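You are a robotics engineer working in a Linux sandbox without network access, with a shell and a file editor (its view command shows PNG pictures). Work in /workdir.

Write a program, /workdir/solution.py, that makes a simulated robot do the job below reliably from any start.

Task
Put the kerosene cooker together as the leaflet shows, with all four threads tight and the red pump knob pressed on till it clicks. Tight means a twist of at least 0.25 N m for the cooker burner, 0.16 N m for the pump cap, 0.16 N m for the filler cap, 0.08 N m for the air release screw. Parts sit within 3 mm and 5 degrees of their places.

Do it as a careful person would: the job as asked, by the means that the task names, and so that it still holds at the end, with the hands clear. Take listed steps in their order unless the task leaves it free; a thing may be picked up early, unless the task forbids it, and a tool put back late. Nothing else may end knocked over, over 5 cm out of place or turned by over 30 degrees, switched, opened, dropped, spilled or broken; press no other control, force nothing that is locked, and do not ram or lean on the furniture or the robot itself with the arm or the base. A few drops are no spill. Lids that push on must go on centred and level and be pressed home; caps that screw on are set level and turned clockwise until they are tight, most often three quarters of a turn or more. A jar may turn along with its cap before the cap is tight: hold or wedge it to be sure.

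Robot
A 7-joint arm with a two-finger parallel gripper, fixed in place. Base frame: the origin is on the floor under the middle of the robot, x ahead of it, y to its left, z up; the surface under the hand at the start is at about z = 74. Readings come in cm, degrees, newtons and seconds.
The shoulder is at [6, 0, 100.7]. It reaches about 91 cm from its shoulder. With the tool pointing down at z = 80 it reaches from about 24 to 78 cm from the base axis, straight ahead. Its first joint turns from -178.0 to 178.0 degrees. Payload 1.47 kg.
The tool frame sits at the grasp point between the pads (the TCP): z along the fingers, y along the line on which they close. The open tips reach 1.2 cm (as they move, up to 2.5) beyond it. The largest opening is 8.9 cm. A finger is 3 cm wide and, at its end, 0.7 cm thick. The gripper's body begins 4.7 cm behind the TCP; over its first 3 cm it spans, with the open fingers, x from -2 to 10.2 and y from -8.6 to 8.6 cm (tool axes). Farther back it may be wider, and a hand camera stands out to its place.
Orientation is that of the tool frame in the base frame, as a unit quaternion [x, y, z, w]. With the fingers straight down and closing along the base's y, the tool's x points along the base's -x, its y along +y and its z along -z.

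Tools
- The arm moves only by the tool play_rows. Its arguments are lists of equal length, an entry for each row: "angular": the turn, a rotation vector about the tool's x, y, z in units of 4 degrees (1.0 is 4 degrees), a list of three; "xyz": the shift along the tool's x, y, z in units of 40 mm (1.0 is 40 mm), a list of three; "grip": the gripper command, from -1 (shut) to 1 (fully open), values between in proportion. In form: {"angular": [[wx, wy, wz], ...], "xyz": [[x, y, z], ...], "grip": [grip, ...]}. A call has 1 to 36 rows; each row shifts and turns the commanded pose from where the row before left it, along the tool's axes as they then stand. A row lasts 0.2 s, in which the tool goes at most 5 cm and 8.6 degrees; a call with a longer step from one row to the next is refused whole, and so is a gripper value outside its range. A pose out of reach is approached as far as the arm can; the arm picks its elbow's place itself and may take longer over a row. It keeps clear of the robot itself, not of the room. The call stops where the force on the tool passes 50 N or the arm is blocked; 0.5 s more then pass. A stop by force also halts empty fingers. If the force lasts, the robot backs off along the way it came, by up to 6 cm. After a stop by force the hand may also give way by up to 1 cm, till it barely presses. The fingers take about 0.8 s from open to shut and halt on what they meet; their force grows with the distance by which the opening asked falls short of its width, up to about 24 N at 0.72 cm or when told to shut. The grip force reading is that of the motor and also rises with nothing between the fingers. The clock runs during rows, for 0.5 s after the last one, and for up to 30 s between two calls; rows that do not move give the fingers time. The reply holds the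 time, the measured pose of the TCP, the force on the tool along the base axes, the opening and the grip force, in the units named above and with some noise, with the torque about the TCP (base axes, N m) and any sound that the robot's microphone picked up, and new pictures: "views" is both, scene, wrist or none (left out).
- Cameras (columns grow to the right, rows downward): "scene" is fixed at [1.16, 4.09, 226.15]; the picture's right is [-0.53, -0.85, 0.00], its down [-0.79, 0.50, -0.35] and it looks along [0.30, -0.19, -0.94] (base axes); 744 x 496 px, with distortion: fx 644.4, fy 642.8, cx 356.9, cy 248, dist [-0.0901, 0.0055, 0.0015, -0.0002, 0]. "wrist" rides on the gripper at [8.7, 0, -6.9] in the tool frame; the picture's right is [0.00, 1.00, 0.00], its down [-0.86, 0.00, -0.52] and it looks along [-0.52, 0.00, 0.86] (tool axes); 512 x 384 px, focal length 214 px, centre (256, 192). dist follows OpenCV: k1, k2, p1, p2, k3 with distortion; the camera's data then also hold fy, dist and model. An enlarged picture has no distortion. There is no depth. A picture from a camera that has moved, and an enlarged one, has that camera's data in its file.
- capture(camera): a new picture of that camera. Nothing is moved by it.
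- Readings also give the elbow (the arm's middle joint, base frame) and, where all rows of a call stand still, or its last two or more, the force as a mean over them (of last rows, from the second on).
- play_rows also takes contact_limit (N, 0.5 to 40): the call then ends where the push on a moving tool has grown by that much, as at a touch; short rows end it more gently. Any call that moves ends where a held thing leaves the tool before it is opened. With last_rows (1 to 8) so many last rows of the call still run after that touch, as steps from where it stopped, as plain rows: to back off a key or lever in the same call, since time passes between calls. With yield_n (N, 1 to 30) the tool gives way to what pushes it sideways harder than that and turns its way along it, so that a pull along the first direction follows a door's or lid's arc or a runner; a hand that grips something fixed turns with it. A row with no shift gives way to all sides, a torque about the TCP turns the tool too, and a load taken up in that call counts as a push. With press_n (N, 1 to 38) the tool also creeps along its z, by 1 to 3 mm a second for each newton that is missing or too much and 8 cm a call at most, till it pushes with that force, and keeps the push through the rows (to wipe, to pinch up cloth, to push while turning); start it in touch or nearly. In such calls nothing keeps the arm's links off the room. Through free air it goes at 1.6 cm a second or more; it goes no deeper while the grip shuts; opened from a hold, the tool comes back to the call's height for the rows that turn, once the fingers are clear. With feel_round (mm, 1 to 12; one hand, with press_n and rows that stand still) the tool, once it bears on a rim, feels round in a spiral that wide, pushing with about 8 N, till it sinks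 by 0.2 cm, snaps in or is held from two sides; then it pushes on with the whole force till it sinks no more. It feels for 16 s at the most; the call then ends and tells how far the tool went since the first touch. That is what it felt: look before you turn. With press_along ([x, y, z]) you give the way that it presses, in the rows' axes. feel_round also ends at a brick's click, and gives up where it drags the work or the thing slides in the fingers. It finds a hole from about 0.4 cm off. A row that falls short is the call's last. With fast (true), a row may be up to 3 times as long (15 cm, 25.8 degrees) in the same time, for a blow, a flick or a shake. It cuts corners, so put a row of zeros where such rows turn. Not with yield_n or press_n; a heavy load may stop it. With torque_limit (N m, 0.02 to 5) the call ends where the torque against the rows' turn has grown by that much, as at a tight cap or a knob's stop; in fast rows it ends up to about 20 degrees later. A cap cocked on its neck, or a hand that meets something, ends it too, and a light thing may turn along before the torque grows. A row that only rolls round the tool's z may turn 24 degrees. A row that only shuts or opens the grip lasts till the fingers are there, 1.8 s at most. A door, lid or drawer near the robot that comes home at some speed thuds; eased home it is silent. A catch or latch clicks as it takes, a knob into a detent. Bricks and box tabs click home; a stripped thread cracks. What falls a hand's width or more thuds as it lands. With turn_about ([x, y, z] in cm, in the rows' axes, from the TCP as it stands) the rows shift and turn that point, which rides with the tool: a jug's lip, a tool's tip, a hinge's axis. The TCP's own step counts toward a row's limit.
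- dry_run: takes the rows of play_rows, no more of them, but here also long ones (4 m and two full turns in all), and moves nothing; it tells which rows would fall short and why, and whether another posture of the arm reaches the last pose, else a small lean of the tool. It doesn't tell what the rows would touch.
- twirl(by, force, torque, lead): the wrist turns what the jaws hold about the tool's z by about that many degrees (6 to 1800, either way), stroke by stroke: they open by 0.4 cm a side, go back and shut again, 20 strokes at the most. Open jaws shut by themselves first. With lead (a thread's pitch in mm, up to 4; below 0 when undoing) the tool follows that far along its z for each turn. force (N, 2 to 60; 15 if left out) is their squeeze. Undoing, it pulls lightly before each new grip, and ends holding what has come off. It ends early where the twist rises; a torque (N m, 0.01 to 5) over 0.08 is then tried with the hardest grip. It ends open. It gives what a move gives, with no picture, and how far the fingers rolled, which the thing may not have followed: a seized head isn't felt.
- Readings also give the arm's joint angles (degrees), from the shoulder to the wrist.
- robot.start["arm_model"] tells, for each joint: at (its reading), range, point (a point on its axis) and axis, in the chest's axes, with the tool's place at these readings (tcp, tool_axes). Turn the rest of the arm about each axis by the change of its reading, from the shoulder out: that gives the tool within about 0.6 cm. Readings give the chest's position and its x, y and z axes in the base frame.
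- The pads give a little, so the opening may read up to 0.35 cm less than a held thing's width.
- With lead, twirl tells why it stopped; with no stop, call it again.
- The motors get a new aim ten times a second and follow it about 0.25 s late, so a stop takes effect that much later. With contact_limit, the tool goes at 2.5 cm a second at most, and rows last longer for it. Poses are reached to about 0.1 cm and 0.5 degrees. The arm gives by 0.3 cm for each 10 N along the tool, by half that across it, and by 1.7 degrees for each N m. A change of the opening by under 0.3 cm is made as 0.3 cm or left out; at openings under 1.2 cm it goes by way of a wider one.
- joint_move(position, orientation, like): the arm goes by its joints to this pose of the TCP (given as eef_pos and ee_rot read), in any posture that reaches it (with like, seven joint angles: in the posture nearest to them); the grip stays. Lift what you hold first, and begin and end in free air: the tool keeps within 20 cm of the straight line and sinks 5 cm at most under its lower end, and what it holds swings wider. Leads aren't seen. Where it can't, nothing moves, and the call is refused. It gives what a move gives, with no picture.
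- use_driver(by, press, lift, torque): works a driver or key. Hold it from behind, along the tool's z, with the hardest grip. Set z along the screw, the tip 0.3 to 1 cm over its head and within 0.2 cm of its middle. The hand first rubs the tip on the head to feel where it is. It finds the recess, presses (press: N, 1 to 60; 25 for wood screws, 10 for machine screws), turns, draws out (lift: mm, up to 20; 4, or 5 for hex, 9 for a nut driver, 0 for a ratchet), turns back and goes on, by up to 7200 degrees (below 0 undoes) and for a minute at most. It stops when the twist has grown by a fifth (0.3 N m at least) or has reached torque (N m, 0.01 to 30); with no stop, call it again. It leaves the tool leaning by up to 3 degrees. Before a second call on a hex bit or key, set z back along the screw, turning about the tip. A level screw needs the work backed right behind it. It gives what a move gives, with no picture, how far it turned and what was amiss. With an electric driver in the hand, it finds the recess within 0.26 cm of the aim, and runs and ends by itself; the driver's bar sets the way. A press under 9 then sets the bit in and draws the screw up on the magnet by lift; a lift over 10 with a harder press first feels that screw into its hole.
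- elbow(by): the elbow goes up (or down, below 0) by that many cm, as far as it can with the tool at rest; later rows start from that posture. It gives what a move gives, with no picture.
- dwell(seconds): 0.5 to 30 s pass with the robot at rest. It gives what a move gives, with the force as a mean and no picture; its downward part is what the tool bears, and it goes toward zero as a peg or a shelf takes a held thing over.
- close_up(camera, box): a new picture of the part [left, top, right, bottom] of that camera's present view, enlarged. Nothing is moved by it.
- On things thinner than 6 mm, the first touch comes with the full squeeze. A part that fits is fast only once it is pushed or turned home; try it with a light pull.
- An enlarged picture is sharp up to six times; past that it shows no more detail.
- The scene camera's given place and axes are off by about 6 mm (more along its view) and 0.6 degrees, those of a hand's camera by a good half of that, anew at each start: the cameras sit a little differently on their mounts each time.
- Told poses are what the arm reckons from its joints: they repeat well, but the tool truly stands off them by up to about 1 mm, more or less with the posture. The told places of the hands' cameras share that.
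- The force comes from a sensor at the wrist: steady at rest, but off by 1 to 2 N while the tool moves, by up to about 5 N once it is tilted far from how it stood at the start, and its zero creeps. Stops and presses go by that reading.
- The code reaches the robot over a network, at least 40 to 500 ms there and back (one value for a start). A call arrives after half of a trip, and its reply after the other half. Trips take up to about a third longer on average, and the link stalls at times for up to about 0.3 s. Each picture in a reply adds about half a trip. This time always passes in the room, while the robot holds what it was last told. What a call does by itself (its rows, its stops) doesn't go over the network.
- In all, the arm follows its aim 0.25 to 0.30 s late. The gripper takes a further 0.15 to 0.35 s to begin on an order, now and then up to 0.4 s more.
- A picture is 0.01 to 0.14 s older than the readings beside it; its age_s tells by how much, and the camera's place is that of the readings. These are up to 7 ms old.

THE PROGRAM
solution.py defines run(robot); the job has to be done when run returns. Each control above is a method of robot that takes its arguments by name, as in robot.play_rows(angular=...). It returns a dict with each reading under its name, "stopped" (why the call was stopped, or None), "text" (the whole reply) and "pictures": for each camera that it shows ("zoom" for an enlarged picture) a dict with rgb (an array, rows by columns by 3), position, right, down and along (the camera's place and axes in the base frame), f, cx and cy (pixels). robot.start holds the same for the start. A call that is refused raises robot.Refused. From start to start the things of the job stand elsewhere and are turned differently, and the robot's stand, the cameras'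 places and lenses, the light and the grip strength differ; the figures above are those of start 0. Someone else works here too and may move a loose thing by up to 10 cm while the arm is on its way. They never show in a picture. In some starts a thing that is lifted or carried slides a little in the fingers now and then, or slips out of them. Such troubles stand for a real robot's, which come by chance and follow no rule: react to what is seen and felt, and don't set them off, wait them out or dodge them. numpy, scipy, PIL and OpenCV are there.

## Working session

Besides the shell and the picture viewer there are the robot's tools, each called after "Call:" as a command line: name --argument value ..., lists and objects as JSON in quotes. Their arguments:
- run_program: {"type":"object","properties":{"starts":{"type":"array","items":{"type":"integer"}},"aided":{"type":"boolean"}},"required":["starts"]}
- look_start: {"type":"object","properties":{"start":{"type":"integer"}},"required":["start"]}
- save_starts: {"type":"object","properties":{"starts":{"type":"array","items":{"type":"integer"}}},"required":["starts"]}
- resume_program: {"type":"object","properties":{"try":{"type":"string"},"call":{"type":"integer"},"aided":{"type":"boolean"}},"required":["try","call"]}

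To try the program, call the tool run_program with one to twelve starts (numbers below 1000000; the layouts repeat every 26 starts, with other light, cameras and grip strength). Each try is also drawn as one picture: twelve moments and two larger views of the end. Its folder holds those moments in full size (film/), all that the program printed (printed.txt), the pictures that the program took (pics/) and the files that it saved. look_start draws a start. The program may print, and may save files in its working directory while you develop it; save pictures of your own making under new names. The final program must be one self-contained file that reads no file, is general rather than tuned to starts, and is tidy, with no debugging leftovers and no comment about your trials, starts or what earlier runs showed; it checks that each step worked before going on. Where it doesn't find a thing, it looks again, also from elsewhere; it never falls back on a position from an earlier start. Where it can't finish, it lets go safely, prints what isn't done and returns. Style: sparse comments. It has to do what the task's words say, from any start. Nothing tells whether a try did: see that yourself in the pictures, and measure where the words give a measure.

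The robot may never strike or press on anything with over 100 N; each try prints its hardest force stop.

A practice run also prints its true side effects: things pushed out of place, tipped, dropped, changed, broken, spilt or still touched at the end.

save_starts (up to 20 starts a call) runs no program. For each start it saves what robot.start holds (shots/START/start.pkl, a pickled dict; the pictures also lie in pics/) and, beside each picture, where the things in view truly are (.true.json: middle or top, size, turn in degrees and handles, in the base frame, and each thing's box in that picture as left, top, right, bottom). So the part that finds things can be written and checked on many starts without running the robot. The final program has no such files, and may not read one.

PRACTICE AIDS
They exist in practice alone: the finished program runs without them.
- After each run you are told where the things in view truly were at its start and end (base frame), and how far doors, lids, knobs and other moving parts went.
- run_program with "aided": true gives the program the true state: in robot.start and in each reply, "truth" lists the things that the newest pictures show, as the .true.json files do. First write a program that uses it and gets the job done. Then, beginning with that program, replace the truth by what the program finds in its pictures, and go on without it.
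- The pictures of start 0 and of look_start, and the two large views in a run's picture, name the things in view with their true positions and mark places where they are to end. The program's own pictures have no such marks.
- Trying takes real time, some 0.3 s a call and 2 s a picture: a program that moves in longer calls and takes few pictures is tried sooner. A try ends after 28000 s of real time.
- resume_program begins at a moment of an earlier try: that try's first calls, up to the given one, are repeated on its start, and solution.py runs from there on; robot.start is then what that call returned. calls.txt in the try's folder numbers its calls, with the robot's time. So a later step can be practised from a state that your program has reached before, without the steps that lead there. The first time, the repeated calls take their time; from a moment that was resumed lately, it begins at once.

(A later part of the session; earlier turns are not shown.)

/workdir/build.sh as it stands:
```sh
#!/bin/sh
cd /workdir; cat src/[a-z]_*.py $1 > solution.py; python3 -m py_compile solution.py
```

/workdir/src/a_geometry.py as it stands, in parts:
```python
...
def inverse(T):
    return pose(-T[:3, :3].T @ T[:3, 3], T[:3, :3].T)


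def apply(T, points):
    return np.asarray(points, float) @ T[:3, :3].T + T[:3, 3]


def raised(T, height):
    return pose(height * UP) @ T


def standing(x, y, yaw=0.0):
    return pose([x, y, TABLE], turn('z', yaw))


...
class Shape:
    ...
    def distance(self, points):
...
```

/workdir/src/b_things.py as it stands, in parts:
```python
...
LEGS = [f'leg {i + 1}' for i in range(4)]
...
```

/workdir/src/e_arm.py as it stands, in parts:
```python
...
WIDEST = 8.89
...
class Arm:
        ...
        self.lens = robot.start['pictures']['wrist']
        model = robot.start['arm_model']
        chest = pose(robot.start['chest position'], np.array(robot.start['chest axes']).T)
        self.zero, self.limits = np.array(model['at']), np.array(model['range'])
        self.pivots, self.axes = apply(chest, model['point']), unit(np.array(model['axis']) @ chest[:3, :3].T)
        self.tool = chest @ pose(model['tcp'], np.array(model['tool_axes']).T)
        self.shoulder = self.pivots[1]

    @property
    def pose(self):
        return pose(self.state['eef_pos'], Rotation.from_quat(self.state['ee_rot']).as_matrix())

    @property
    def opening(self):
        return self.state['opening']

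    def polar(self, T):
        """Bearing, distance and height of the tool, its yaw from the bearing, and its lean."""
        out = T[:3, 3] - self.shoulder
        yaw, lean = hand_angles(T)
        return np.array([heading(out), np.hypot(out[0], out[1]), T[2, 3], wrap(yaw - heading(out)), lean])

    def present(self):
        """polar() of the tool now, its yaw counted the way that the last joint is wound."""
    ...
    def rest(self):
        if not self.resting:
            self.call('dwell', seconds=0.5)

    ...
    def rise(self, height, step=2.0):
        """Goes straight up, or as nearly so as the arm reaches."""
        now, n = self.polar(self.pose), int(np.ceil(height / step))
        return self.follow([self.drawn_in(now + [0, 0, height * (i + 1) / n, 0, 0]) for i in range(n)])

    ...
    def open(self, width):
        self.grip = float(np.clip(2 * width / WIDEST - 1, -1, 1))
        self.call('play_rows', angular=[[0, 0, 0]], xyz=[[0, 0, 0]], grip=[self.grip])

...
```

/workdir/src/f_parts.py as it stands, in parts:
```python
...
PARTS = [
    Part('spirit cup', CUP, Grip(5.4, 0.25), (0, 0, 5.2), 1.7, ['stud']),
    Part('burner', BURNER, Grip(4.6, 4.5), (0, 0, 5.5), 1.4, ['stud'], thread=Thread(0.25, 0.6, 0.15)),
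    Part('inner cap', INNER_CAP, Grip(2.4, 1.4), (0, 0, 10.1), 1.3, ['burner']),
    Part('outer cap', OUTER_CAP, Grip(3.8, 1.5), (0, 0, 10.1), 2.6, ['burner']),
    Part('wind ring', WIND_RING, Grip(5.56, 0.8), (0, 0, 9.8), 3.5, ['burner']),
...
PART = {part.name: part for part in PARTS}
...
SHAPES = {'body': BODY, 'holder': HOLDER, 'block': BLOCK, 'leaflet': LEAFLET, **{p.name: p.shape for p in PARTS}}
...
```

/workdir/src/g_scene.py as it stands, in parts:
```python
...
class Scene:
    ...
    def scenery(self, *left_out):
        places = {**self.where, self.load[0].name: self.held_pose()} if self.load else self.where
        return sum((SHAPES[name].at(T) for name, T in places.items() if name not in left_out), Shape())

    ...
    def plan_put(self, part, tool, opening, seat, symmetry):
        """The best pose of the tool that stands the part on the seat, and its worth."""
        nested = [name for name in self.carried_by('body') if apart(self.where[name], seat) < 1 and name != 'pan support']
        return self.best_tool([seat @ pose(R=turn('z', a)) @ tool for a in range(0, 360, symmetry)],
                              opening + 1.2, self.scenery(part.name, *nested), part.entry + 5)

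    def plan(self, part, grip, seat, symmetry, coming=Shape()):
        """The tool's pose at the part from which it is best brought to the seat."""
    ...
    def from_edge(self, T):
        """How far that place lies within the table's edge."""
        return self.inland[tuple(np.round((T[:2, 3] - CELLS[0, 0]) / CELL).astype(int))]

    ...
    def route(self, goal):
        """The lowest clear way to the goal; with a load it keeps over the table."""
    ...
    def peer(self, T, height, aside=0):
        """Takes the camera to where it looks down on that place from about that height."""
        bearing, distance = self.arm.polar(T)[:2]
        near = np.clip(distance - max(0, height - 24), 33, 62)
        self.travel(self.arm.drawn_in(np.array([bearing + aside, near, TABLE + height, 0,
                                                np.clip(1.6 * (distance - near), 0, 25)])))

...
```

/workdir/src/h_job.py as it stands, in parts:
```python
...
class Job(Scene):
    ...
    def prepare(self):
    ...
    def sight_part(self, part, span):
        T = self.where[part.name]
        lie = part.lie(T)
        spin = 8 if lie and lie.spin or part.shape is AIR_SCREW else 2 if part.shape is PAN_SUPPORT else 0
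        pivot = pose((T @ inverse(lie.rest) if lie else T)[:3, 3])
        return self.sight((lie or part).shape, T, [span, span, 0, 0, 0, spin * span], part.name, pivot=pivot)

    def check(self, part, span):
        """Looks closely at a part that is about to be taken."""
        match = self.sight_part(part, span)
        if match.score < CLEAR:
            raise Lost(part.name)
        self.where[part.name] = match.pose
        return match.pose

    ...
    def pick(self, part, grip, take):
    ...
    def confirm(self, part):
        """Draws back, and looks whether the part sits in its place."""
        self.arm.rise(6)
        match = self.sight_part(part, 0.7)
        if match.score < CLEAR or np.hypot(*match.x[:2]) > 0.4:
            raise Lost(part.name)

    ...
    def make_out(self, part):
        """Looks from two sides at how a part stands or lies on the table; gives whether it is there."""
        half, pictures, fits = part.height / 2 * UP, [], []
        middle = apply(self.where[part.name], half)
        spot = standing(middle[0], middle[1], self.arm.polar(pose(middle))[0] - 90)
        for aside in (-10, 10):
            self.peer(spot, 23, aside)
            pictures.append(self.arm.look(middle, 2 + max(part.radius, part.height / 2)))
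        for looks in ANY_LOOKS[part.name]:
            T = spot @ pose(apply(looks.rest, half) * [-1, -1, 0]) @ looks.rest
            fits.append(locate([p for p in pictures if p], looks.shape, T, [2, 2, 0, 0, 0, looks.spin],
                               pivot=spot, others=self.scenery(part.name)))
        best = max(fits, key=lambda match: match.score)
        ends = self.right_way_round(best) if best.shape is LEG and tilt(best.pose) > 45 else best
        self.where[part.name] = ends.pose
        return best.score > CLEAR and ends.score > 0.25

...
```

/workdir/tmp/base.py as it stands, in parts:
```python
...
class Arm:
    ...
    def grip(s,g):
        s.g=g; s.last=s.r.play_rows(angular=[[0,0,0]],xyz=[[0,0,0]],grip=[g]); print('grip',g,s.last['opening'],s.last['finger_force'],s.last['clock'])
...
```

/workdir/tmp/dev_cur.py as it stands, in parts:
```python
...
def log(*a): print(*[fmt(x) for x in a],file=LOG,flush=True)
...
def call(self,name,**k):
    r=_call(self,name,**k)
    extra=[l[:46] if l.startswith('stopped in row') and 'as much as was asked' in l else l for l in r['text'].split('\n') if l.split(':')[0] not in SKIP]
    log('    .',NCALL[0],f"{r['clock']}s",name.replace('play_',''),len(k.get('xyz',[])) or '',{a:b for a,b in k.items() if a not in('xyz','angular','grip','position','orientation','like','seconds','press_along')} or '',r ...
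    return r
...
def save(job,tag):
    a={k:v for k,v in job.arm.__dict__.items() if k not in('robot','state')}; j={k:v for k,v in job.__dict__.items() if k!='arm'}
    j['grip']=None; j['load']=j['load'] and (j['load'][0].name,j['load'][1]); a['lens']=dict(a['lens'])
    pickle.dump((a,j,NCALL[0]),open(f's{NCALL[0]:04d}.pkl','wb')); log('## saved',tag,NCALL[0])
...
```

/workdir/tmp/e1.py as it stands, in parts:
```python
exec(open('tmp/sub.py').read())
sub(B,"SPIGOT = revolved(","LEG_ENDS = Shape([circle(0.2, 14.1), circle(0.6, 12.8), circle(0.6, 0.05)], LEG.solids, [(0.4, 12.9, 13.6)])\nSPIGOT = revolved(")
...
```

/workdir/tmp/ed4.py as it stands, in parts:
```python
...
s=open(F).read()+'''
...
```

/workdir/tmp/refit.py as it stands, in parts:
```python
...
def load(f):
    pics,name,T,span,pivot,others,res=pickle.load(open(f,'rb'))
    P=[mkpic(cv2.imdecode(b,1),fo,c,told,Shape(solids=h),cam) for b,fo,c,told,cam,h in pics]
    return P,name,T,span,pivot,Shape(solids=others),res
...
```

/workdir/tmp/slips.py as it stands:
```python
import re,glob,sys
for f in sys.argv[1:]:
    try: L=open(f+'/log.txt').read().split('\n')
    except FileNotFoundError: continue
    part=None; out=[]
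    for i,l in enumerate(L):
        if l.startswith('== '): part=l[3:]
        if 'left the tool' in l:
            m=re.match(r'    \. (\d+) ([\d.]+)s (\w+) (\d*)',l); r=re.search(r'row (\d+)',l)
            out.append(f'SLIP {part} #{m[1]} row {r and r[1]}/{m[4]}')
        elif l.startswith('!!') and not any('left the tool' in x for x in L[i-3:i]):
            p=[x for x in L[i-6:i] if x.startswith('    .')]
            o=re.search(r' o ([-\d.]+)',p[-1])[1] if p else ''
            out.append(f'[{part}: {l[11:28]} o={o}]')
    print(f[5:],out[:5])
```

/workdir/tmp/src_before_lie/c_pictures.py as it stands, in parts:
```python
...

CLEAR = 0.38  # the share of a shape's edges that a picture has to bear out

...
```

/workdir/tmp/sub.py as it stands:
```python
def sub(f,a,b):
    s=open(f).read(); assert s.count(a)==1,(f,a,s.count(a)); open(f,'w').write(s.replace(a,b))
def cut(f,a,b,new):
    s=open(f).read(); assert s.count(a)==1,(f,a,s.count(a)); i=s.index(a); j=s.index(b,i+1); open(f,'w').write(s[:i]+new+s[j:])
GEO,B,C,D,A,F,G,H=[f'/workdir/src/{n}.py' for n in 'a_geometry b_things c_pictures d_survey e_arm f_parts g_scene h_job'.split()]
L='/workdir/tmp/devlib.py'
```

```bash
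cd /workdir && sed -i "s/        if 'left the tool' in l:/        if 'left the tool' in l and l.startswith('    .'):/" tmp/slips.py && python3 tmp/slips.py runs/018_start72 runs/019_start111 runs/020* runs/033*; grep -h "left the tool" runs/02[1-9]*/log.txt runs/03[0-2]*/log.txt | cut -c1-120
```

```text
018_start72 ['SLIP spirit cup #86 row 4/13', '[burner: burner the burner o=6.2]', 'SLIP leg 4 #389 row 5/5', '[leg 4: leg 4 the leg 4 i o=2.79]', '[leg 4: leg 4 the leg 4 i o=2.79]']
019_start111 ['SLIP outer cap #195 row 1/24', '[air screw: the air screw is  o=4.61]', '[air screw: the air screw is  o=4.61]', '[air screw: the air screw is  o=4.61]', '[air screw: the air screw is  o=4.61]']
020_start112 ['SLIP leg 1 #266 row 5/5', 'SLIP pan support #403 row 10/27', 'SLIP filler cap #596 row 16/16', '[filler cap: the filler cap is o=0.0]', '[filler cap: the filler cap is o=0.0]']
020_start113 ['[inner cap: the inner cap is  o=4.0]']
020_start114 []
020_start115 []
020_start116 []
020_start117 []
020_start118 []
020_start119 []
020_start120 ['SLIP knob #700 row 10/22']
020_start121 []
020_start122 []
020_start123 ['SLIP pump cap #597 row 5/5']
033_start124 ['[filler cap: the filler cap is o=4.81]']
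033_start125 ['[inner cap: the inner cap is  o=4.0]', '[inner cap: the inner cap is  o=4.0]', '[inner cap: the inner cap is  o=4.0]']
033_start126 ['[burner: the burner is not o=6.2]']
033_start127 []
033_start128 []
033_start129 ['[inner cap: the inner cap is  o=4.03]', 'SLIP leg 1 #284 row 7/18', '[leg 1: stopped on the wa o=2.79]', '[leg 1: stopped on the wa o=2.79]', '[leg 1: stopped on the wa o=2.79]']
033_start130 []
033_start140 ['[burner: the body is not w o=4.56]', '[burner: the body is not w o=4.56]']
    . 158 309.0s rows 5  [30.66, 1.48, 83.13] F [-0.1, -0.5, -0.2] M [0.1, 0.0, -0.02] o 2.69 0.1  ['stopped in row 5: t
    . 611 1404.9s rows 5  [40.93, 9.06, 102.4] F [-0.8, 0.2, -0.2] M [-0.02, -0.1, -0.01] o 0.0 22.8  ['stopped in row 1
!! TROUBLE stopped on the way (stopped in row 1: the held thing left the tool)
```

```bash
cd /workdir && python3 - <<'E'
exec(open('tmp/sub.py').read())
sub(C,"""    @property
    def count(self):
""","""    @property
    def clear(self):
        \"\"\"Whether the pictures bear it out; less is asked of a fit right where it was expected.\"\"\"
        return self.score > (FAINT if np.hypot(*self.x[:2]) < 0.25 else CLEAR)

    @property
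    def count(self):
""")
sub(C,"CLEAR = 0.38  # the share of a shape's edges that a picture has to bear out","CLEAR, FAINT = 0.38, 0.25  # shares of a shape's edges that a picture bears out")
sub(H,"""        match = self.sight_part(part, span)
        if match.score < CLEAR:""","""        match = self.sight_part(part, span)
        if not match.clear:""")
sub(H,"""owner)
        if match.score < CLEAR:""","""owner)
        if not match.clear:""")
sub(H,"if match.score < CLEAR or np.hypot(*match.x[:2]) > 0.4:","if not match.clear or np.hypot(*match.x[:2]) > 0.4:")
sub(H,"ends.score > 0.25","ends.score > FAINT")
E
ls tmp/*.py | tr '\n' ' '; python3 -c "
import json
d=json.load(open('/workdir/shots/3/pics/000_scene.true.json'))
print(type(d)); print(json.dumps(d)[:900])"; ls runs/021_start3 | head; cat tmp/dev_drop*.py 2>/dev/null | tail -40
```

```text
tmp/audit.py tmp/base.py tmp/d.py tmp/dev_cur.py tmp/dev_drop.py tmp/dev_pic.py tmp/devlib.py tmp/e1.py tmp/ed1.py tmp/ed2.py tmp/ed3.py tmp/ed4.py tmp/exp1.py tmp/exp2.py tmp/exp3.py tmp/exp4.py tmp/exp5.py tmp/exp6.py tmp/fake.py tmp/inhand.py tmp/kin.py tmp/lay.py tmp/meas1.py tmp/meas2.py tmp/meas3.py tmp/meas4.py tmp/meas5.py tmp/mont.py tmp/off.py tmp/reach.py tmp/refit.py tmp/showlog.py tmp/slips.py tmp/st.py tmp/sub.py tmp/t1.py tmp/t10.py tmp/t11.py tmp/t12.py tmp/t13.py tmp/t14.py tmp/t15.py tmp/t16.py tmp/t17.py tmp/t18.py tmp/t19.py tmp/t2.py tmp/t3.py tmp/t4.py tmp/t5.py tmp/t6.py tmp/t7.py tmp/t8.py tmp/t9.py tmp/vis.py <class 'dict'>
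{"time_s": 0.0, "things": [{"name": "kerosene cooker body", "centre": [32.1, 37.1, 80.1], "size": [30.9, 19.4, 12.2], "yaw": -48.0, "tilt": 0, "foot_top_z": [74.0, 86.2], "box": [247, 219, 403, 337]}, {"name": "spirit cup", "centre": [20.5, 77.1, 74.7], "size": [5.4, 5.4, 1.4], "yaw": -135.0, "tilt": 0, "foot_top_z": [74.0, 75.4], "box": [204, 150, 226, 172]}, {"name": "inner burner cap", "centre": [5.5, 50.9, 75.2], "size": [2.4, 2.4, 2.5], "yaw": 144.0, "tilt": 0, "foot_top_z": [74.0, 76.5], "box": [189, 268, 202, 281]}, {"name": "outer burner cap", "centre": [35.1, 67.1, 75.6], "size": [3.8, 3.8, 3.2], "yaw": -82.0, "tilt": 0, "foot_top_z": [74.0, 77.2], "box": [276, 159, 292, 178]}, {"name": "wind ring", "centre": [14.5, 53.9, 75.3], "size": [5.6, 5.5, 2.6], "yaw": -4.0, "tilt": 0, "foot_top_z": [74.0, 76.6], "box": [213, 235, 239, 260]}, {"name": "cooker leg", "centre": [14.8, 70.7,
calls.txt
drop_burner.png
drop_fillercap.png
drop_innercap.png
drop_knob.png
drop_leg4.png
drop_outercap.png
drop_plunger.png
drop_pumpcap.png
f001.pkl
logged(Job,'free_spot',lambda s,r:fmt(np.round(r[:2,3],1)))
logged(Job,'tighten',lambda s,r:{k:round(v) for k,v in s.turned.items() if v})
Job.prepare=prep
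_rec=Job.recover
def rec(self,trouble): log('!! TROUBLE' if trouble else '== END',trouble); save(self,'trouble'); _rec(self,trouble)
Job.recover=rec
_run=run
def run(robot):
    try: _run(robot)
    except Exception: log(traceback.format_exc()); print(traceback.format_exc()[-300:])
    log('cpu',time.process_time())

def drop(job,name,frac=1.0):
    arm=job.arm; part=PART[name]
    job.pick(part,part.grip,job.plan(part,part.grip,job.where['body']@part.seat,part.symmetry))
    here=job.where[name]; sc=job.scenery(name); best=None
    for b,d in itertools.product(range(-140,141,4),(42,46,50,54,58,62)):
        T=standing(*arm.from_polar(b,d,0,0,0)[:2,3])
        if job.from_edge(T)>10 and apart(T,here)>10:
            v=min(sc.distance(T[:3,3]),14)-apart(T,here)/100
            if best is None or v>best[0]: best=v,T
    T=best[1]; now=arm.present(); goal=arm.polar(T); goal[2:]=now[2:]
    job.travel(arm.from_polar(*(goal+[0,0,2 if name in LEGS+['plunger'] else 0,0,0])))
    side=(turn('z',goal[0]+90)[:,0])
    P=[pose(side*s)@arm.pose for s in (-2,-4,-4,-1.2,1.6,4.4)]
    path=[arm.pose]+P; steps=[inverse(A)@B for A,B in zip(path,path[1:])]
    arm.call('play_rows',xyz=[(s[:3,3]/4).tolist() for s in steps],angular=[[0,0,0]]*6,grip=[-1,-1,1,1,1,1])
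    arm.grip=1; job.where[name]=T; job.load=None
    arm.call('dwell',seconds=2); job.peer(T,34)
    r=arm.robot.capture(camera='wrist'); cv2.imwrite(f'drop_{name.replace(" ","")}.png',r['pictures']['wrist']['rgb'][:,:,::-1])
    for t in r['truth']:
        if np.hypot(t['centre'][0]-T[0,3],t['centre'][1]-T[1,3])<25 and name.split()[0] in t['name'] or name.split()[-1] in t['name'].split()[-1:] and 'cap' not in name:
            log('DROP',name,'aim',T[:2,3],{k:v for k,v in t.items() if k not in('box','handles','size')})
            if np.hypot(t['centre'][0]-T[0,3],t['centre'][1]-T[1,3])<12: job.where[name]=standing(*t['centre'][:2])
    save(job,'dropped '+name)
def run(robot):
    job=Job(Arm(robot)); job.prepare()
    for name in ['burner','knob','filler cap','inner cap','outer cap','pump cap','plunger','leg 1','leg 4']:
        try: drop(job,name)
        except Exception: log(traceback.format_exc()); job.load=None; job.arm.open(8); job.arm.rise(10)
```

```bash
cd /workdir && cat tmp/devlib.py > tmp/dev_cur.py && cat >> tmp/dev_cur.py <<'E'

TN={'spirit cup':'spirit cup','burner':'cooker burner','inner cap':'inner burner cap','outer cap':'outer burner cap','wind ring':'wind ring','pan support':'pan support','filler cap':'filler cap','plunger':'pump plunger','pump cap':'pump cap','knob':'pump knob',**{l:'cooker leg' for l in LEGS}}
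def drop(job,name,rng):
    arm=job.arm; part=PART[name]; real=dict(job.where)
    job.pick(part,part.grip,job.plan(part,part.grip,job.where['body']@part.seat,part.symmetry))
    if PARTS.index(part)>9:
        for n in LEGS+['pan support']: job.where['x'+n]=job.where['body']@PART[n].seat; SHAPES['x'+n]=SHAPES[n]
    _,put=job.plan_put(part,inverse(job.load[1]),arm.opening,job.where['body']@part.seat,part.symmetry)
    way=job.route(raised(put,part.entry+5))
    for n in LEGS+['pan support']: job.where.pop('x'+n,None)
    k=int(rng.integers(1,max(2,min(len(way)-1,22)))); P=way[:k+4]
    path=[arm.pose]+P; steps=[inverse(A)@B for A,B in zip(path,path[1:])]
    g=float(np.clip(2*(part.grip.width+1.0)/WIDEST-1,-1,1))
    arm.call('play_rows',xyz=[(s[:3,3]/4).tolist() for s in steps],angular=[(Rotation.from_matrix(s[:3,:3]).as_rotvec(degrees=True)/4).tolist() for s in steps],grip=[-1]*(k-1)+[g]*(len(P)-k+1))
    at=P[min(k+1,len(P)-1)]@job.load[1]
    arm.grip=g; job.where[name]=standing(*at[:2,3]); job.load=None
    arm.rise(12); arm.call('dwell',seconds=2); job.peer(job.where[name],36); arm.rest()
    r=arm.robot.capture(camera='wrist'); cv2.imwrite(f'drop_{name.replace(" ","")}.png',r['pictures']['wrist']['rgb'][:,:,::-1])
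    ts=[t for t in r['truth'] if t['name']==TN[name]]
    if name in LEGS: ts=[t for t in ts if all(np.hypot(*(np.array(t['centre'][:2])-job.where[l][:2,3]))>0.8 for l in LEGS if l!=name)]
    if not ts:
        r=arm.robot.capture(camera='scene'); ts=[t for t in r['truth'] if t['name']==TN[name]]
        if name in LEGS: ts=[t for t in ts if all(np.hypot(*(np.array(t['centre'][:2])-job.where[l][:2,3]))>0.8 for l in LEGS if l!=name)]
    if not ts: log('DROP',name,'k',k,len(way),'h',at[2,3]-74,'UNSEEN'); job.where[name]=standing(-40,-100); return
    t=min(ts,key=lambda t:np.hypot(*(np.array(t['centre'][:2])-at[:2,3]))); c=np.array(t['centre'])
    sc=job.scenery(name); 
    log('DROP',name,'k',k,len(way),'h',round(at[2,3]-74,1),'edge',round(job.from_edge(at)),'went',round(np.hypot(*(c[:2]-at[:2,3])),1),'tilt',t['tilt'],'foot',round(t['foot_top_z'][0]-74,1),'cz',round(c[2]-74,1),'gap',round(float(sc.distance(c)),1),'inbody',np.round(apply(inverse(job.where['body']),c)[:2]).tolist())
    job.where[name]=standing(*c[:2])
    save(job,'dropped '+name)
def run(robot):
    job=Job(Arm(robot)); job.prepare(); rng=np.random.default_rng(int(abs(job.where['body'][0,3])*1000))
    for name in ['leg 1','leg 2','leg 3','leg 4','spirit cup','burner','inner cap','outer cap','wind ring','filler cap','plunger','pump cap','knob']:
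        try: drop(job,name,rng)
        except Exception as e:
            log('DROP',name,'skipped',str(e)[:60]); job.load=None; job.arm.open(8); job.arm.rise(10)
E
./build.sh tmp/dev_cur.py
```

```text
(no output)
```

Call:
run_program --starts '[1,3,4,8,19,26]' --aided true

```text
start 1: the program ran to its end; ended at 580 s after 305 calls; force stops 0; side effects: none; picture: runs/034_start1/film.png
truly, at the start (base frame, cm): kerosene cooker body middle [68.4, -3.7, 80.1], turned -72.0 degrees; spirit cup middle [47.8, -4.6, 74.7], turned -156.0 degrees; inner burner cap middle [50.1, 17.2, 75.2], turned 4.0 degrees; outer burner cap middle [84.3, 25.6, 75.6], turned -160.0 degrees; wind ring middle [47.3, 42.5, 75.3], turned -120.0 degrees; cooker leg middle [61.7, 34.5, 81.6], turned -80.0 degrees; cooker leg middle [62.6, 29.2, 81.6], turned -80.0 degrees; cooker leg middle [63.5, 23.9, 81.6], turned -80.0 degrees; cooker leg middle [64.3, 18.7, 81.6], turned -80.0 degrees; pan support middle [68.3, -33.0, 75.0], turned -83.0 degrees; pump plunger middle [48.4, -29.2, 79.5], turned -102.0 degrees; cooker burner middle [47.3, 4.5, 76.9], turned -155.0 degrees; pump cap middle [49.6, -46.9, 74.7], turned 13.0 degrees; pump knob middle [48.2, -12.9, 75.0], turned -160.0 degrees; filler cap middle [70.9, -51.3, 74.8], turned 133.0 degrees; air release screw middle [46.7, -19.0, 74.7], turned -161.0 degrees
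truly, at the end (base frame, cm): kerosene cooker body middle [68.4, -3.7, 80.1], turned -72.0 degrees; spirit cup middle [62.9, 0.9, 75.9], turned -138.0 degrees; inner burner cap middle [59.4, 20.2, 75.2], turned 164.0 degrees; outer burner cap middle [64.1, 5.5, 75.6], turned -5.0 degrees; wind ring middle [63.8, 13.9, 76.8], turned -162.0 degrees; cooker leg middle [84.6, 9.4, 74.6], turned 20.0 degrees; cooker leg middle [48.0, 12.5, 74.6], turned -51.0 degrees; cooker leg middle [60.0, 16.3, 81.0], turned -69.0 degrees; cooker leg middle [64.3, 18.6, 81.6], turned -70.0 degrees; pan support middle [68.3, -33.0, 75.0], turned -83.0 degrees; pump plunger middle [70.2, -24.1, 75.7], turned 137.0 degrees; cooker burner middle [57.9, 3.6, 79.7], turned -165.0 degrees; pump cap middle [56.8, -41.8, 74.7], turned 20.0 degrees; pump knob middle [65.8, -8.7, 74.9], turned 111.0 degrees; filler cap middle [74.0, -37.6, 74.8], turned -133.0 degrees; air release screw middle [46.7, -19.0, 74.7], turned -161.0 degrees

start 3: the program ran to its end; ended at 661 s after 317 calls; force stops 0; side effects: none; picture: runs/034_start3/film.png
truly, at the start (base frame, cm): kerosene cooker body middle [32.1, 37.1, 80.1], turned -48.0 degrees; spirit cup middle [20.5, 77.1, 74.7], turned -135.0 degrees; inner burner cap middle [5.5, 50.9, 75.2], turned 144.0 degrees; outer burner cap middle [35.1, 67.1, 75.6], turned -82.0 degrees; wind ring middle [14.5, 53.9, 75.3], turned -4.0 degrees; cooker leg middle [14.8, 70.7, 81.6], turned -45.0 degrees; cooker leg middle [18.6, 67.0, 81.6], turned -45.0 degrees; cooker leg middle [22.4, 63.1, 81.6], turned -45.0 degrees; cooker leg middle [26.2, 59.4, 81.6], turned -45.0 degrees; pan support middle [62.2, 23.4, 75.0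], turned -126.0 degrees; pump plunger middle [52.0, 11.7, 79.5], turned -50.0 degrees; cooker burner middle [8.1, 64.8, 76.9], turned 40.0 degrees; pump cap middle [49.0, 42.0, 74.7], turned -127.0 degrees; pump knob middle [65.1, 7.4, 75.0], turned 130.0 degrees; filler cap middle [55.9, 3.8, 74.8], turned -119.0 degrees; air release screw middle [62.8, -3.7, 74.7], turned -36.0 degrees
truly, at the end (base frame, cm): kerosene cooker body middle [32.1, 37.1, 80.1], turned -48.0 degrees; spirit cup middle [24.6, 70.9, 74.7], turned -120.0 degrees; inner burner cap middle [6.8, 50.6, 75.2], turned 142.0 degrees; outer burner cap middle [28.5, 65.7, 75.6], turned 162.0 degrees; wind ring middle [20.1, 50.2, 75.3], turned 38.0 degrees; cooker leg middle [28.7, 81.8, 74.6], turned -106.0 degrees; cooker leg middle [21.8, 55.7, 75.9], turned -133.0 degrees; cooker leg middle [22.4, 63.1, 81.6], turned -65.0 degrees; cooker leg middle [15.6, 52.2, 74.6], turned 133.0 degrees; pan support middle [62.2, 23.4, 75.0], turned -126.0 degrees; pump plunger middle [52.0, 31.6, 74.8], turned 154.0 degrees; cooker burner middle [11.7, 62.2, 76.9], turned 28.0 degrees; pump cap middle [48.2, 41.3, 74.7], turned -115.0 degrees; pump knob middle [57.5, 24.5, 75.3], turned -142.0 degrees; filler cap middle [53.8, 7.4, 74.8], turned 175.0 degrees; air release screw middle [62.8, -3.7, 74.7], turned -36.0 degrees

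start 4: the program ran to its end; ended at 615 s after 315 calls; force stops 0; side effects: ps outer on the floor; ps leg2 on the floor; picture: runs/034_start4/film.png
truly, at the start (base frame, cm): kerosene cooker body middle [49.1, -1.7, 80.1], turned -85.0 degrees; spirit cup middle [51.7, 44.7, 74.7], turned 56.0 degrees; inner burner cap middle [30.2, 31.3, 75.2], turned -7.0 degrees; outer burner cap middle [33.8, -3.0, 75.6], turned -61.0 degrees; wind ring middle [38.3, 31.7, 75.3], turned -106.0 degrees; cooker leg middle [49.4, 36.1, 81.6], turned -92.0 degrees; cooker leg middle [49.2, 30.8, 81.6], turned -92.0 degrees; cooker leg middle [49.0, 25.4, 81.6], turned -92.0 degrees; cooker leg middle [48.8, 20.1, 81.6], turned -92.0 degrees; pan support middle [54.6, -35.5, 75.0], turned 178.0 degrees; pump plunger middle [39.8, -25.6, 79.5], turned -123.0 degrees; cooker burner middle [63.7, 37.2, 76.9], turned 97.0 degrees; pump cap middle [28.8, -21.5, 74.7], turned 158.0 degrees; pump knob middle [32.5, -43.6, 75.0], turned -6.0 degrees; filler cap middle [40.1, -55.8, 74.8], turned 152.0 degrees; air release screw middle [38.3, -36.2, 74.7], turned -90.0 degrees
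truly, at the end (base frame, cm): kerosene cooker body middle [49.1, -1.7, 80.1], turned -85.0 degrees; spirit cup middle [45.3, -1.2, 76.4], turned -87.0 degrees; inner burner cap middle [40.2, 20.9, 75.2], turned 67.0 degrees; wind ring middle [44.5, 8.8, 76.8], turned 175.0 degrees; cooker leg middle [49.5, 36.1, 81.6], turned -95.0 degrees; cooker leg middle [11.8, 46.0, 0.6], turned -155.0 degrees; cooker leg middle [60.6, 21.8, 74.6], turned -156.0 degrees; cooker leg middle [48.5, 19.8, 81.7], turned -101.0 degrees; pan support middle [54.6, -35.6, 75.0], turned 178.0 degrees; pump plunger middle [61.6, -24.4, 74.8], turned -127.0 degrees; cooker burner middle [51.4, 10.3, 76.3], turned 112.0 degrees; pump cap middle [55.2, -26.0, 74.7], turned 155.0 degrees; pump knob middle [49.5, -21.4, 75.5], turned -5.0 degrees; filler cap middle [49.9, -18.4, 74.8], turned -168.0 degrees; air release screw middle [38.3, -36.2, 74.7], turned -90.0 degrees; wooden plunger holder middle [39.8, -25.5, 76.0], turned -123.0 degrees

start 8: the program ran to its end; ended at 684 s after 326 calls; force stops 0; side effects: none; picture: runs/034_start8/film.png
truly, at the start (base frame, cm): kerosene cooker body middle [49.2, -5.4, 80.1], turned -88.0 degrees; spirit cup middle [30.8, 1.8, 74.7], turned -61.0 degrees; inner burner cap middle [30.5, 8.7, 75.2], turned 21.0 degrees; outer burner cap middle [32.1, 27.2, 75.6], turned -93.0 degrees; wind ring middle [35.2, 18.2, 75.3], turned 23.0 degrees; cooker leg middle [61.5, 31.3, 81.6], turned -86.0 degrees; cooker leg middle [61.9, 26.0, 81.6], turned -86.0 degrees; cooker leg middle [62.3, 20.7, 81.6], turned -86.0 degrees; cooker leg middle [62.7, 15.4, 81.6], turned -86.0 degrees; pan support middle [53.3, -46.4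, 75.0], turned 168.0 degrees; pump plunger middle [35.7, -27.5, 79.5], turned -113.0 degrees; cooker burner middle [39.7, 39.2, 76.9], turned 145.0 degrees; pump cap middle [29.8, -15.7, 74.7], turned -118.0 degrees; pump knob middle [35.0, -53.9, 75.0], turned -22.0 degrees; filler cap middle [31.0, -40.0, 74.8], turned 4.0 degrees; air release screw middle [46.6, -32.5, 74.7], turned 151.0 degrees
truly, at the end (base frame, cm): kerosene cooker body middle [49.2, -5.4, 80.1], turned -88.0 degrees; spirit cup middle [39.0, 1.8, 76.1], turned -61.0 degrees; inner burner cap middle [28.3, 1.0, 75.2], turned -86.0 degrees; outer burner cap middle [33.7, 30.4, 75.6], turned 85.0 degrees; wind ring middle [41.5, 13.3, 75.3], turned -1.0 degrees; cooker leg middle [64.5, 16.2, 78.2], turned -168.0 degrees; cooker leg middle [42.4, 21.1, 74.6], turned 136.0 degrees; cooker leg middle [55.3, 10.4, 77.6], turned -36.0 degrees; cooker leg middle [46.7, 31.3, 74.6], turned 95.0 degrees; pan support middle [53.3, -46.4, 75.0], turned 168.0 degrees; pump plunger middle [49.3, -29.6, 74.8], turned -115.0 degrees; cooker burner middle [36.2, 9.5, 76.2], turned 135.0 degrees; pump cap middle [33.0, -16.8, 74.7], turned 153.0 degrees; pump knob middle [44.5, -43.7, 75.0], turned -79.0 degrees; filler cap middle [33.2, -38.3, 74.8], turned 9.0 degrees; air release screw middle [46.6, -32.5, 74.7], turned 151.0 degrees

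start 19: the program ran to its end; ended at 581 s after 320 calls; force stops 0; side effects: none; picture: runs/034_start19/film.png
truly, at the start (base frame, cm): kerosene cooker body middle [50.7, 6.5, 80.1], turned -104.0 degrees; spirit cup middle [37.0, 31.8, 74.7], turned 80.0 degrees; inner burner cap middle [36.8, 47.2, 75.2], turned 78.0 degrees; outer burner cap middle [30.8, 1.5, 75.6], turned -27.0 degrees; wind ring middle [32.4, 20.5, 75.3], turned -98.0 degrees; cooker leg middle [51.6, 47.0, 81.6], turned -88.0 degrees; cooker leg middle [51.8, 41.8, 81.6], turned -88.0 degrees; cooker leg middle [52.1, 36.4, 81.6], turned -88.0 degrees; cooker leg middle [52.3, 31.1, 81.6], turned -88.0 degrees; pan support middle [53.9, -34.8, 75.0], turned -6.0 degrees; pump plunger middle [34.1, -20.5, 79.5], turned -74.0 degrees; cooker burner middle [74.2, 33.8, 76.9], turned 32.0 degrees; pump cap middle [30.1, -9.2, 74.7], turned -132.0 degrees; pump knob middle [33.2, -36.1, 75.0], turned -66.0 degrees; filler cap middle [52.8, -18.0, 74.8], turned -8.0 degrees; air release screw middle [46.7, -19.1, 74.7], turned -137.0 degrees
truly, at the end (base frame, cm): kerosene cooker body middle [50.7, 6.5, 80.1], turned -104.0 degrees; spirit cup middle [43.1, 26.5, 74.7], turned 67.0 degrees; inner burner cap middle [40.2, 37.9, 75.2], turned 158.0 degrees; outer burner cap middle [48.0, 9.0, 75.6], turned 24.0 degrees; wind ring middle [34.1, 20.6, 75.3], turned -103.0 degrees; cooker leg middle [56.3, 12.8, 75.8], turned -175.0 degrees; cooker leg middle [51.8, 41.7, 81.6], turned -77.0 degrees; cooker leg middle [74.2, 29.1, 74.6], turned 28.0 degrees; cooker leg middle [51.7, 24.5, 76.4], turned 110.0 degrees; pan support middle [53.9, -34.8, 75.0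], turned -6.0 degrees; pump plunger middle [29.6, -21.8, 77.4], turned -80.0 degrees; cooker burner middle [74.3, 33.7, 76.9], turned 29.0 degrees; pump cap middle [45.9, -13.7, 74.7], turned 114.0 degrees; pump knob middle [45.4, -23.7, 75.0], turned -44.0 degrees; filler cap middle [40.3, -8.4, 74.8], turned -83.0 degrees; air release screw middle [46.6, -19.2, 74.7], turned -138.0 degrees

start 26: the program ran to its end; ended at 647 s after 320 calls; force stops 0; side effects: none; picture: runs/034_start26/film.png
truly, at the start (base frame, cm): kerosene cooker body middle [40.1, -34.7, 80.1], turned -46.0 degrees; spirit cup middle [58.6, -2.3, 74.7], turned 133.0 degrees; inner burner cap middle [56.5, 9.6, 75.2], turned 145.0 degrees; outer burner cap middle [88.5, -1.8, 75.6], turned 103.0 degrees; wind ring middle [76.3, 13.3, 75.3], turned 55.0 degrees; cooker leg middle [72.6, -3.7, 81.6], turned -116.0 degrees; cooker leg middle [70.3, -8.5, 81.6], turned -116.0 degrees; cooker leg middle [67.9, -13.3, 81.6], turned -116.0 degrees; cooker leg middle [65.6, -18.1, 81.6], turned -116.0 degrees; pan support middle [28.5, -66.9, 75.0], turned 156.0 degrees; pump plunger middle [15.8, -34.3, 79.5], turned -151.0 degrees; cooker burner middle [45.8, -17.9, 76.9], turned 29.0 degrees; pump cap middle [23.7, -41.8, 74.7], turned 23.0 degrees; pump knob middle [17.6, -50.4, 75.0], turned -27.0 degrees; filler cap middle [29.4, -18.5, 74.8], turned -126.0 degrees; air release screw middle [10.3, -50.8, 74.7], turned 44.0 degrees
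truly, at the end (base frame, cm): kerosene cooker body middle [40.1, -34.7, 80.1], turned -46.0 degrees; spirit cup middle [48.9, -9.8, 74.7], turned 113.0 degrees; inner burner cap middle [55.2, -3.0, 75.2], turned 132.0 degrees; outer burner cap middle [97.2, -1.9, 75.6], turned 81.0 degrees; wind ring middle [56.3, -22.0, 75.3], turned 18.0 degrees; cooker leg middle [57.7, -14.0, 74.6], turned -54.0 degrees; cooker leg middle [38.1, -34.8, 77.7], turned 65.0 degrees; cooker leg middle [57.5, -26.8, 74.6], turned 128.0 degrees; cooker leg middle [59.4, -28.2, 74.6], turned -52.0 degrees; pan support middle [28.5, -66.9, 75.0], turned 156.0 degrees; pump plunger middle [49.2, -32.0, 75.2], turned 131.0 degrees; cooker burner middle [44.2, -20.5, 76.9], turned 27.0 degrees; pump cap middle [42.8, -39.6, 74.7], turned -153.0 degrees; pump knob middle [22.1, -50.2, 75.0], turned -22.0 degrees; filler cap middle [33.4, -13.1, 74.8], turned -138.0 degrees; air release screw middle [10.3, -50.8, 74.7], turned 44.0 degrees
```

```bash
cd /workdir && for f in runs/034_*; do grep -h DROP $f/log.txt | sed "s/DROP /${f##*start} /"; done | sort -k2,3 -s | cut -c1-130
```

```text
1 burner k 4 7 h 10.9 edge 24 went 5.7 tilt 0 foot 2.8 cz 5.7 gap 3.0 inbody [-3.0, -8.0]
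19 burner k 3 18 h 16.9 edge 25 went 2.7 tilt 0 foot 0.0 cz 2.9 gap 3.9 inbody [-25.0, 16.0]
26 burner k 2 8 h 7.0 edge 16 went 4.9 tilt 0 foot 0.0 cz 2.9 gap 4.9 inbody [-1.0, 13.0]
3 burner k 3 16 h 13.9 edge 18 went 5.6 tilt 0 foot 0.0 cz 2.9 gap 5.4 inbody [-26.0, 2.0]
4 burner k 9 17 h 16.9 edge 30 went 3.3 tilt 69 foot -2.1 cz 2.3 gap 2.2 inbody [-5.0, 3.0]
8 burner k 18 28 h 9.0 edge 13 went 1.7 tilt 67 foot -2.6 cz 2.3 gap 4.0 inbody [-8.0, -13.0]
1 filler cap k 8 16 h 4.9 edge 23 went 9.7 tilt 180 foot 0.0 cz 0.8 gap 1.8 inbody [41.0, -5.0]
19 filler cap k 7 9 h 17.1 edge 23 went 9.0 tilt 180 foot 0.0 cz 0.8 gap 1.8 inbody [24.0, -7.0]
26 filler cap skipped the filler cap is not where it was
3 filler cap k 1 15 h 10.0 edge 8 went 1.7 tilt 180 foot 0.0 cz 0.8 gap 1.5 inbody [43.0, -4.0]
4 filler cap k 17 20 h 15.0 edge 25 went 4.2 tilt 0 foot 0.0 cz 0.8 gap 1.5 inbody [23.0, -1.0]
8 filler cap k 2 13 h 4.9 edge 12 went 5.0 tilt 0 foot 0.0 cz 0.8 gap 8.1 inbody [39.0, -17.0]
1 inner cap k 1 16 h 9.1 edge 13 went 8.2 tilt 89 foot -0.5 cz 1.2 gap 1.6 inbody [-19.0, -1.0]
19 inner cap k 6 22 h 4.9 edge 15 went 6.0 tilt 90 foot -0.2 cz 1.2 gap 8.7 inbody [-21.0, -18.0]
26 inner cap k 3 19 h 5.1 edge 11 went 0.6 tilt 0 foot 0.0 cz 1.2 gap 6.6 inbody [-6.0, 33.0]
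3 inner cap k 2 13 h 10.5 edge 7 went 2.9 tilt 0 foot 0.0 cz 1.2 gap 5.8 inbody [-20.0, -10.0]
4 inner cap k 7 14 h 7.0 edge 19 went 5.4 tilt 89 foot -0.3 cz 1.2 gap 5.7 inbody [-17.0, -7.0]
8 inner cap k 1 11 h 9.0 edge 10 went 9.9 tilt 180 foot 0.0 cz 1.2 gap 8.0 inbody [-0.0, -21.0]
1 knob k 7 12 h 15.0 edge 28 went 7.3 tilt 180 foot 0.0 cz 0.9 gap -0.1 inbody [11.0, -4.0]
19 knob k 7 16 h 5.0 edge 24 went 5.2 tilt 0 foot 0.0 cz 1.0 gap 2.3 inbody [37.0, 2.0]
26 knob k 2 15 h 5.0 edge 24 went 4.8 tilt 0 foot 0.0 cz 1.0 gap 6.3 inbody [5.0, -24.0]
3 knob k 12 14 h 20.8 edge 19 went 16.4 tilt 89 foot -0.6 cz 1.3 gap 1.7 inbody [33.0, 10.0]
4 knob k 9 20 h 7.3 edge 27 went 2.8 tilt 110 foot -0.5 cz 1.5 gap 1.4 inbody [26.0, -1.0]
8 knob k 5 19 h 5.0 edge 21 went 1.7 tilt 0 foot 0.0 cz 1.0 gap 1.3 inbody [45.0, -6.0]
1 leg 1 k 1 7 h 7.6 edge 22 went 4.5 tilt 0 foot 0.6 cz 7.6 gap 4.0 inbody [-16.0, 3.0]
19 leg 1 k 3 5 h 10.2 edge 22 went 5.3 tilt 75 foot -0.3 cz 2.4 gap 3.1 inbody [-11.0, -3.0]
26 leg 1 k 2 20 h 7.6 edge 28 went 3.2 tilt 90 foot -0.1 cz 0.6 gap 7.9 inbody [12.0, 19.0]
3 leg 1 k 6 8 h 10.2 edge 7 went 9.7 tilt 90 foot -0.1 cz 0.6 gap 0.3 inbody [-16.0, -2.0]
4 leg 1 k 1 6 h 7.6 edge 21 went 4.3 tilt 5 foot 0.6 cz 7.7 gap 4.1 inbody [-15.0, 1.0]
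8 leg 1 k 4 10 h 7.6 edge 26 went 20.3 tilt 90 foot -0.1 cz 0.6 gap 8.3 inbody [-30.0, -1.0]
1 leg 2 k 6 12 h 7.6 edge 22 went 2.1 tilt 0 foot 0.0 cz 7.0 gap 3.8 inbody [-15.0, -2.0]
19 leg 2 k 6 9 h 7.7 edge 36 went 16.1 tilt 90 foot -0.2 cz 0.6 gap 3.4 inbody [-21.0, 18.0]
26 leg 2 k 4 14 h 7.6 edge 22 went 8.9 tilt 90 foot -0.1 cz 0.6 gap 1.0 inbody [13.0, 18.0]
3 leg 2 k 1 6 h 7.5 edge 24 went 4.9 tilt 0 foot 0.6 cz 7.6 gap 4.0 inbody [-19.0, 10.0]
4 leg 2 k 2 7 h 7.5 edge 28 went 8.3 tilt 90 foot -0.2 cz 0.6 gap 8.7 inbody [-16.0, 13.0]
8 leg 2 k 3 6 h 7.6 edge 33 went 2.5 tilt 95 foot 2.1 cz 3.6 gap 0.6 inbody [-9.0, 7.0]
1 leg 3 k 7 27 h 7.7 edge 12 went 4.5 tilt 90 foot -0.2 cz 0.6 gap 3.8 inbody [-16.0, -15.0]
19 leg 3 skipped the leg 3 is not where it was
26 leg 3 k 16 27 h 7.6 edge 22 went 7.8 tilt 120 foot -0.5 cz 3.7 gap 1.2 inbody [5.0, -2.0]
3 leg 3 k 4 21 h 17.5 edge 23 went 4.2 tilt 79 foot -0.3 cz 1.9 gap 2.9 inbody [-14.0, 5.0]
4 leg 3 k 7 28 h 7.7 edge 14 went 41.5 tilt 90 foot -74.2 cz -73.4 gap 76.7 inbody [-44.0, -33.0]
8 leg 3 k 2 23 h 7.7 edge 33 went 15.1 tilt 90 foot -0.2 cz 0.6 gap 5.1 inbody [-20.0, -6.0]
1 leg 4 k 10 16 h 7.6 edge 31 went 10.6 tilt 90 foot -0.1 cz 0.6 gap 2.3 inbody [-1.0, 19.0]
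19 leg 4 k 18 28 h 21.6 edge 35 went 3.1 tilt 80 foot -0.2 cz 1.8 gap 0.8 inbody [-1.0, 4.0]
26 leg 4 k 5 22 h 7.6 edge 21 went 3.1 tilt 90 foot 0.0 cz 0.6 gap 5.3 inbody [5.0, 27.0]
3 leg 4 k 2 20 h 14.6 edge 27 went 8.3 tilt 90 foot -0.1 cz 0.6 gap 4.2 inbody [-24.0, 19.0]
4 leg 4 k 1 16 h 7.6 edge 27 went 5.5 tilt 0 foot 0.6 cz 7.6 gap 4.0 inbody [-31.0, 3.0]
8 leg 4 k 4 17 h 7.5 edge 34 went 2.9 tilt 90 foot 3.3 cz 4.2 gap 0.6 inbody [-14.0, 16.0]
1 outer cap k 10 13 h 14.7 edge 28 went 4.1 tilt 180 foot 0.0 cz 1.6 gap 2.1 inbody [-3.0, -1.0]
19 outer cap k 8 11 h 14.7 edge 26 went 3.5 tilt 0 foot 0.0 cz 1.6 gap 2.1 inbody [5.0, -3.0]
26 outer cap k 1 28 h 5.0 edge 20 went 12.8 tilt 180 foot 0.0 cz 1.6 gap 20.7 inbody [22.0, 64.0]
3 outer cap k 3 11 h 7.0 edge 28 went 9.7 tilt 180 foot 0.0 cz 1.6 gap 3.0 inbody [-17.0, 16.0]
4 outer cap k 3 8 h 9.1 edge 18 went 79.8 tilt 90 foot -74.6 cz -72.1 gap 78.3 inbody [70.0, 37.0]
8 outer cap k 2 18 h 6.9 edge 8 went 10.4 tilt 180 foot 0.0 cz 1.6 gap 9.6 inbody [-30.0, -14.0]
1 plunger k 9 15 h 13.6 edge 29 went 5.2 tilt 79 foot -0.2 cz 1.7 gap 0.7 inbody [27.0, -5.0]
19 plunger k 2 12 h 7.6 edge 15 went 11.1 tilt 131 foot -0.6 cz 3.4 gap 1.9 inbody [39.0, -14.0]
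26 plunger k 14 18 h 19.6 edge 32 went 6.8 tilt 86 foot -0.2 cz 1.2 gap 0.4 inbody [11.0, 8.0]
3 plunger k 5 11 h 9.6 edge 17 went 6.7 tilt 91 foot -0.4 cz 0.8 gap 3.7 inbody [24.0, 11.0]
4 plunger k 7 10 h 15.6 edge 30 went 12.9 tilt 91 foot -0.3 cz 0.8 gap 3.0 inbody [30.0, 11.0]
8 plunger k 3 11 h 7.7 edge 19 went 7.5 tilt 91 foot -0.4 cz 0.8 gap 2.7 inbody [31.0, -1.0]
1 pump cap k 4 21 h 5.0 edge 19 went 3.3 tilt 0 foot 0.0 cz 0.7 gap 3.9 inbody [39.0, -23.0]
19 pump cap k 8 10 h 20.8 edge 29 went 11.9 tilt 180 foot 0.0 cz 0.7 gap 3.7 inbody [28.0, 0.0]
26 pump cap k 7 13 h 19.0 edge 29 went 1.9 tilt 180 foot 0.0 cz 0.7 gap -0.3 inbody [12.0, -2.0]
3 pump cap k 1 6 h 13.0 edge 27 went 1.6 tilt 0 foot 0.0 cz 0.7 gap 5.0 inbody [14.0, 15.0]
4 pump cap k 12 14 h 20.8 edge 31 went 14.4 tilt 180 foot 0.0 cz 0.7 gap 1.8 inbody [31.0, 4.0]
8 pump cap k 4 11 h 15.0 edge 20 went 12.0 tilt 0 foot 0.0 cz 0.7 gap 6.9 inbody [18.0, -17.0]
1 spirit cup k 7 9 h 11.9 edge 27 went 3.8 tilt 0 foot 1.2 cz 1.9 gap 0.9 inbody [1.0, -4.0]
19 spirit cup k 4 13 h 12.0 edge 21 went 3.9 tilt 0 foot 0.0 cz 0.7 gap 4.7 inbody [-11.0, -12.0]
26 spirit cup k 6 22 h 9.0 edge 11 went 3.5 tilt 0 foot 0.0 cz 0.7 gap 6.6 inbody [-5.0, 23.0]
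3 spirit cup k 6 20 h 17.1 edge 29 went 5.1 tilt 0 foot 0.0 cz 0.7 gap 1.8 inbody [-23.0, 17.0]
4 spirit cup k 21 23 h 11.9 edge 24 went 7.0 tilt 135 foot 0.0 cz 2.4 gap 1.3 inbody [6.0, -4.0]
8 spirit cup k 3 7 h 8.9 edge 19 went 4.9 tilt 34 foot -0.6 cz 2.1 gap 2.2 inbody [-1.0, -10.0]
1 wind ring k 16 20 h 17.0 edge 26 went 6.2 tilt 90 foot -0.3 cz 2.8 gap 2.1 inbody [-11.0, 1.0]
19 wind ring k 2 10 h 5.0 edge 14 went 5.1 tilt 0 foot 0.0 cz 1.3 gap 8.1 inbody [-3.0, -20.0]
26 wind ring k 16 28 h 17.0 edge 24 went 2.8 tilt 0 foot 0.0 cz 1.3 gap 2.7 inbody [9.0, 20.0]
3 wind ring k 9 18 h 17.0 edge 14 went 1.8 tilt 0 foot 0.0 cz 1.3 gap 3.3 inbody [-11.0, -0.0]
4 wind ring k 14 18 h 12.3 edge 21 went 1.4 tilt 90 foot -0.4 cz 2.8 gap 3.1 inbody [-4.0, -4.0]
8 wind ring k 4 12 h 8.7 edge 19 went 3.7 tilt 0 foot 0.0 cz 1.3 gap 3.7 inbody [-12.0, -7.0]
```

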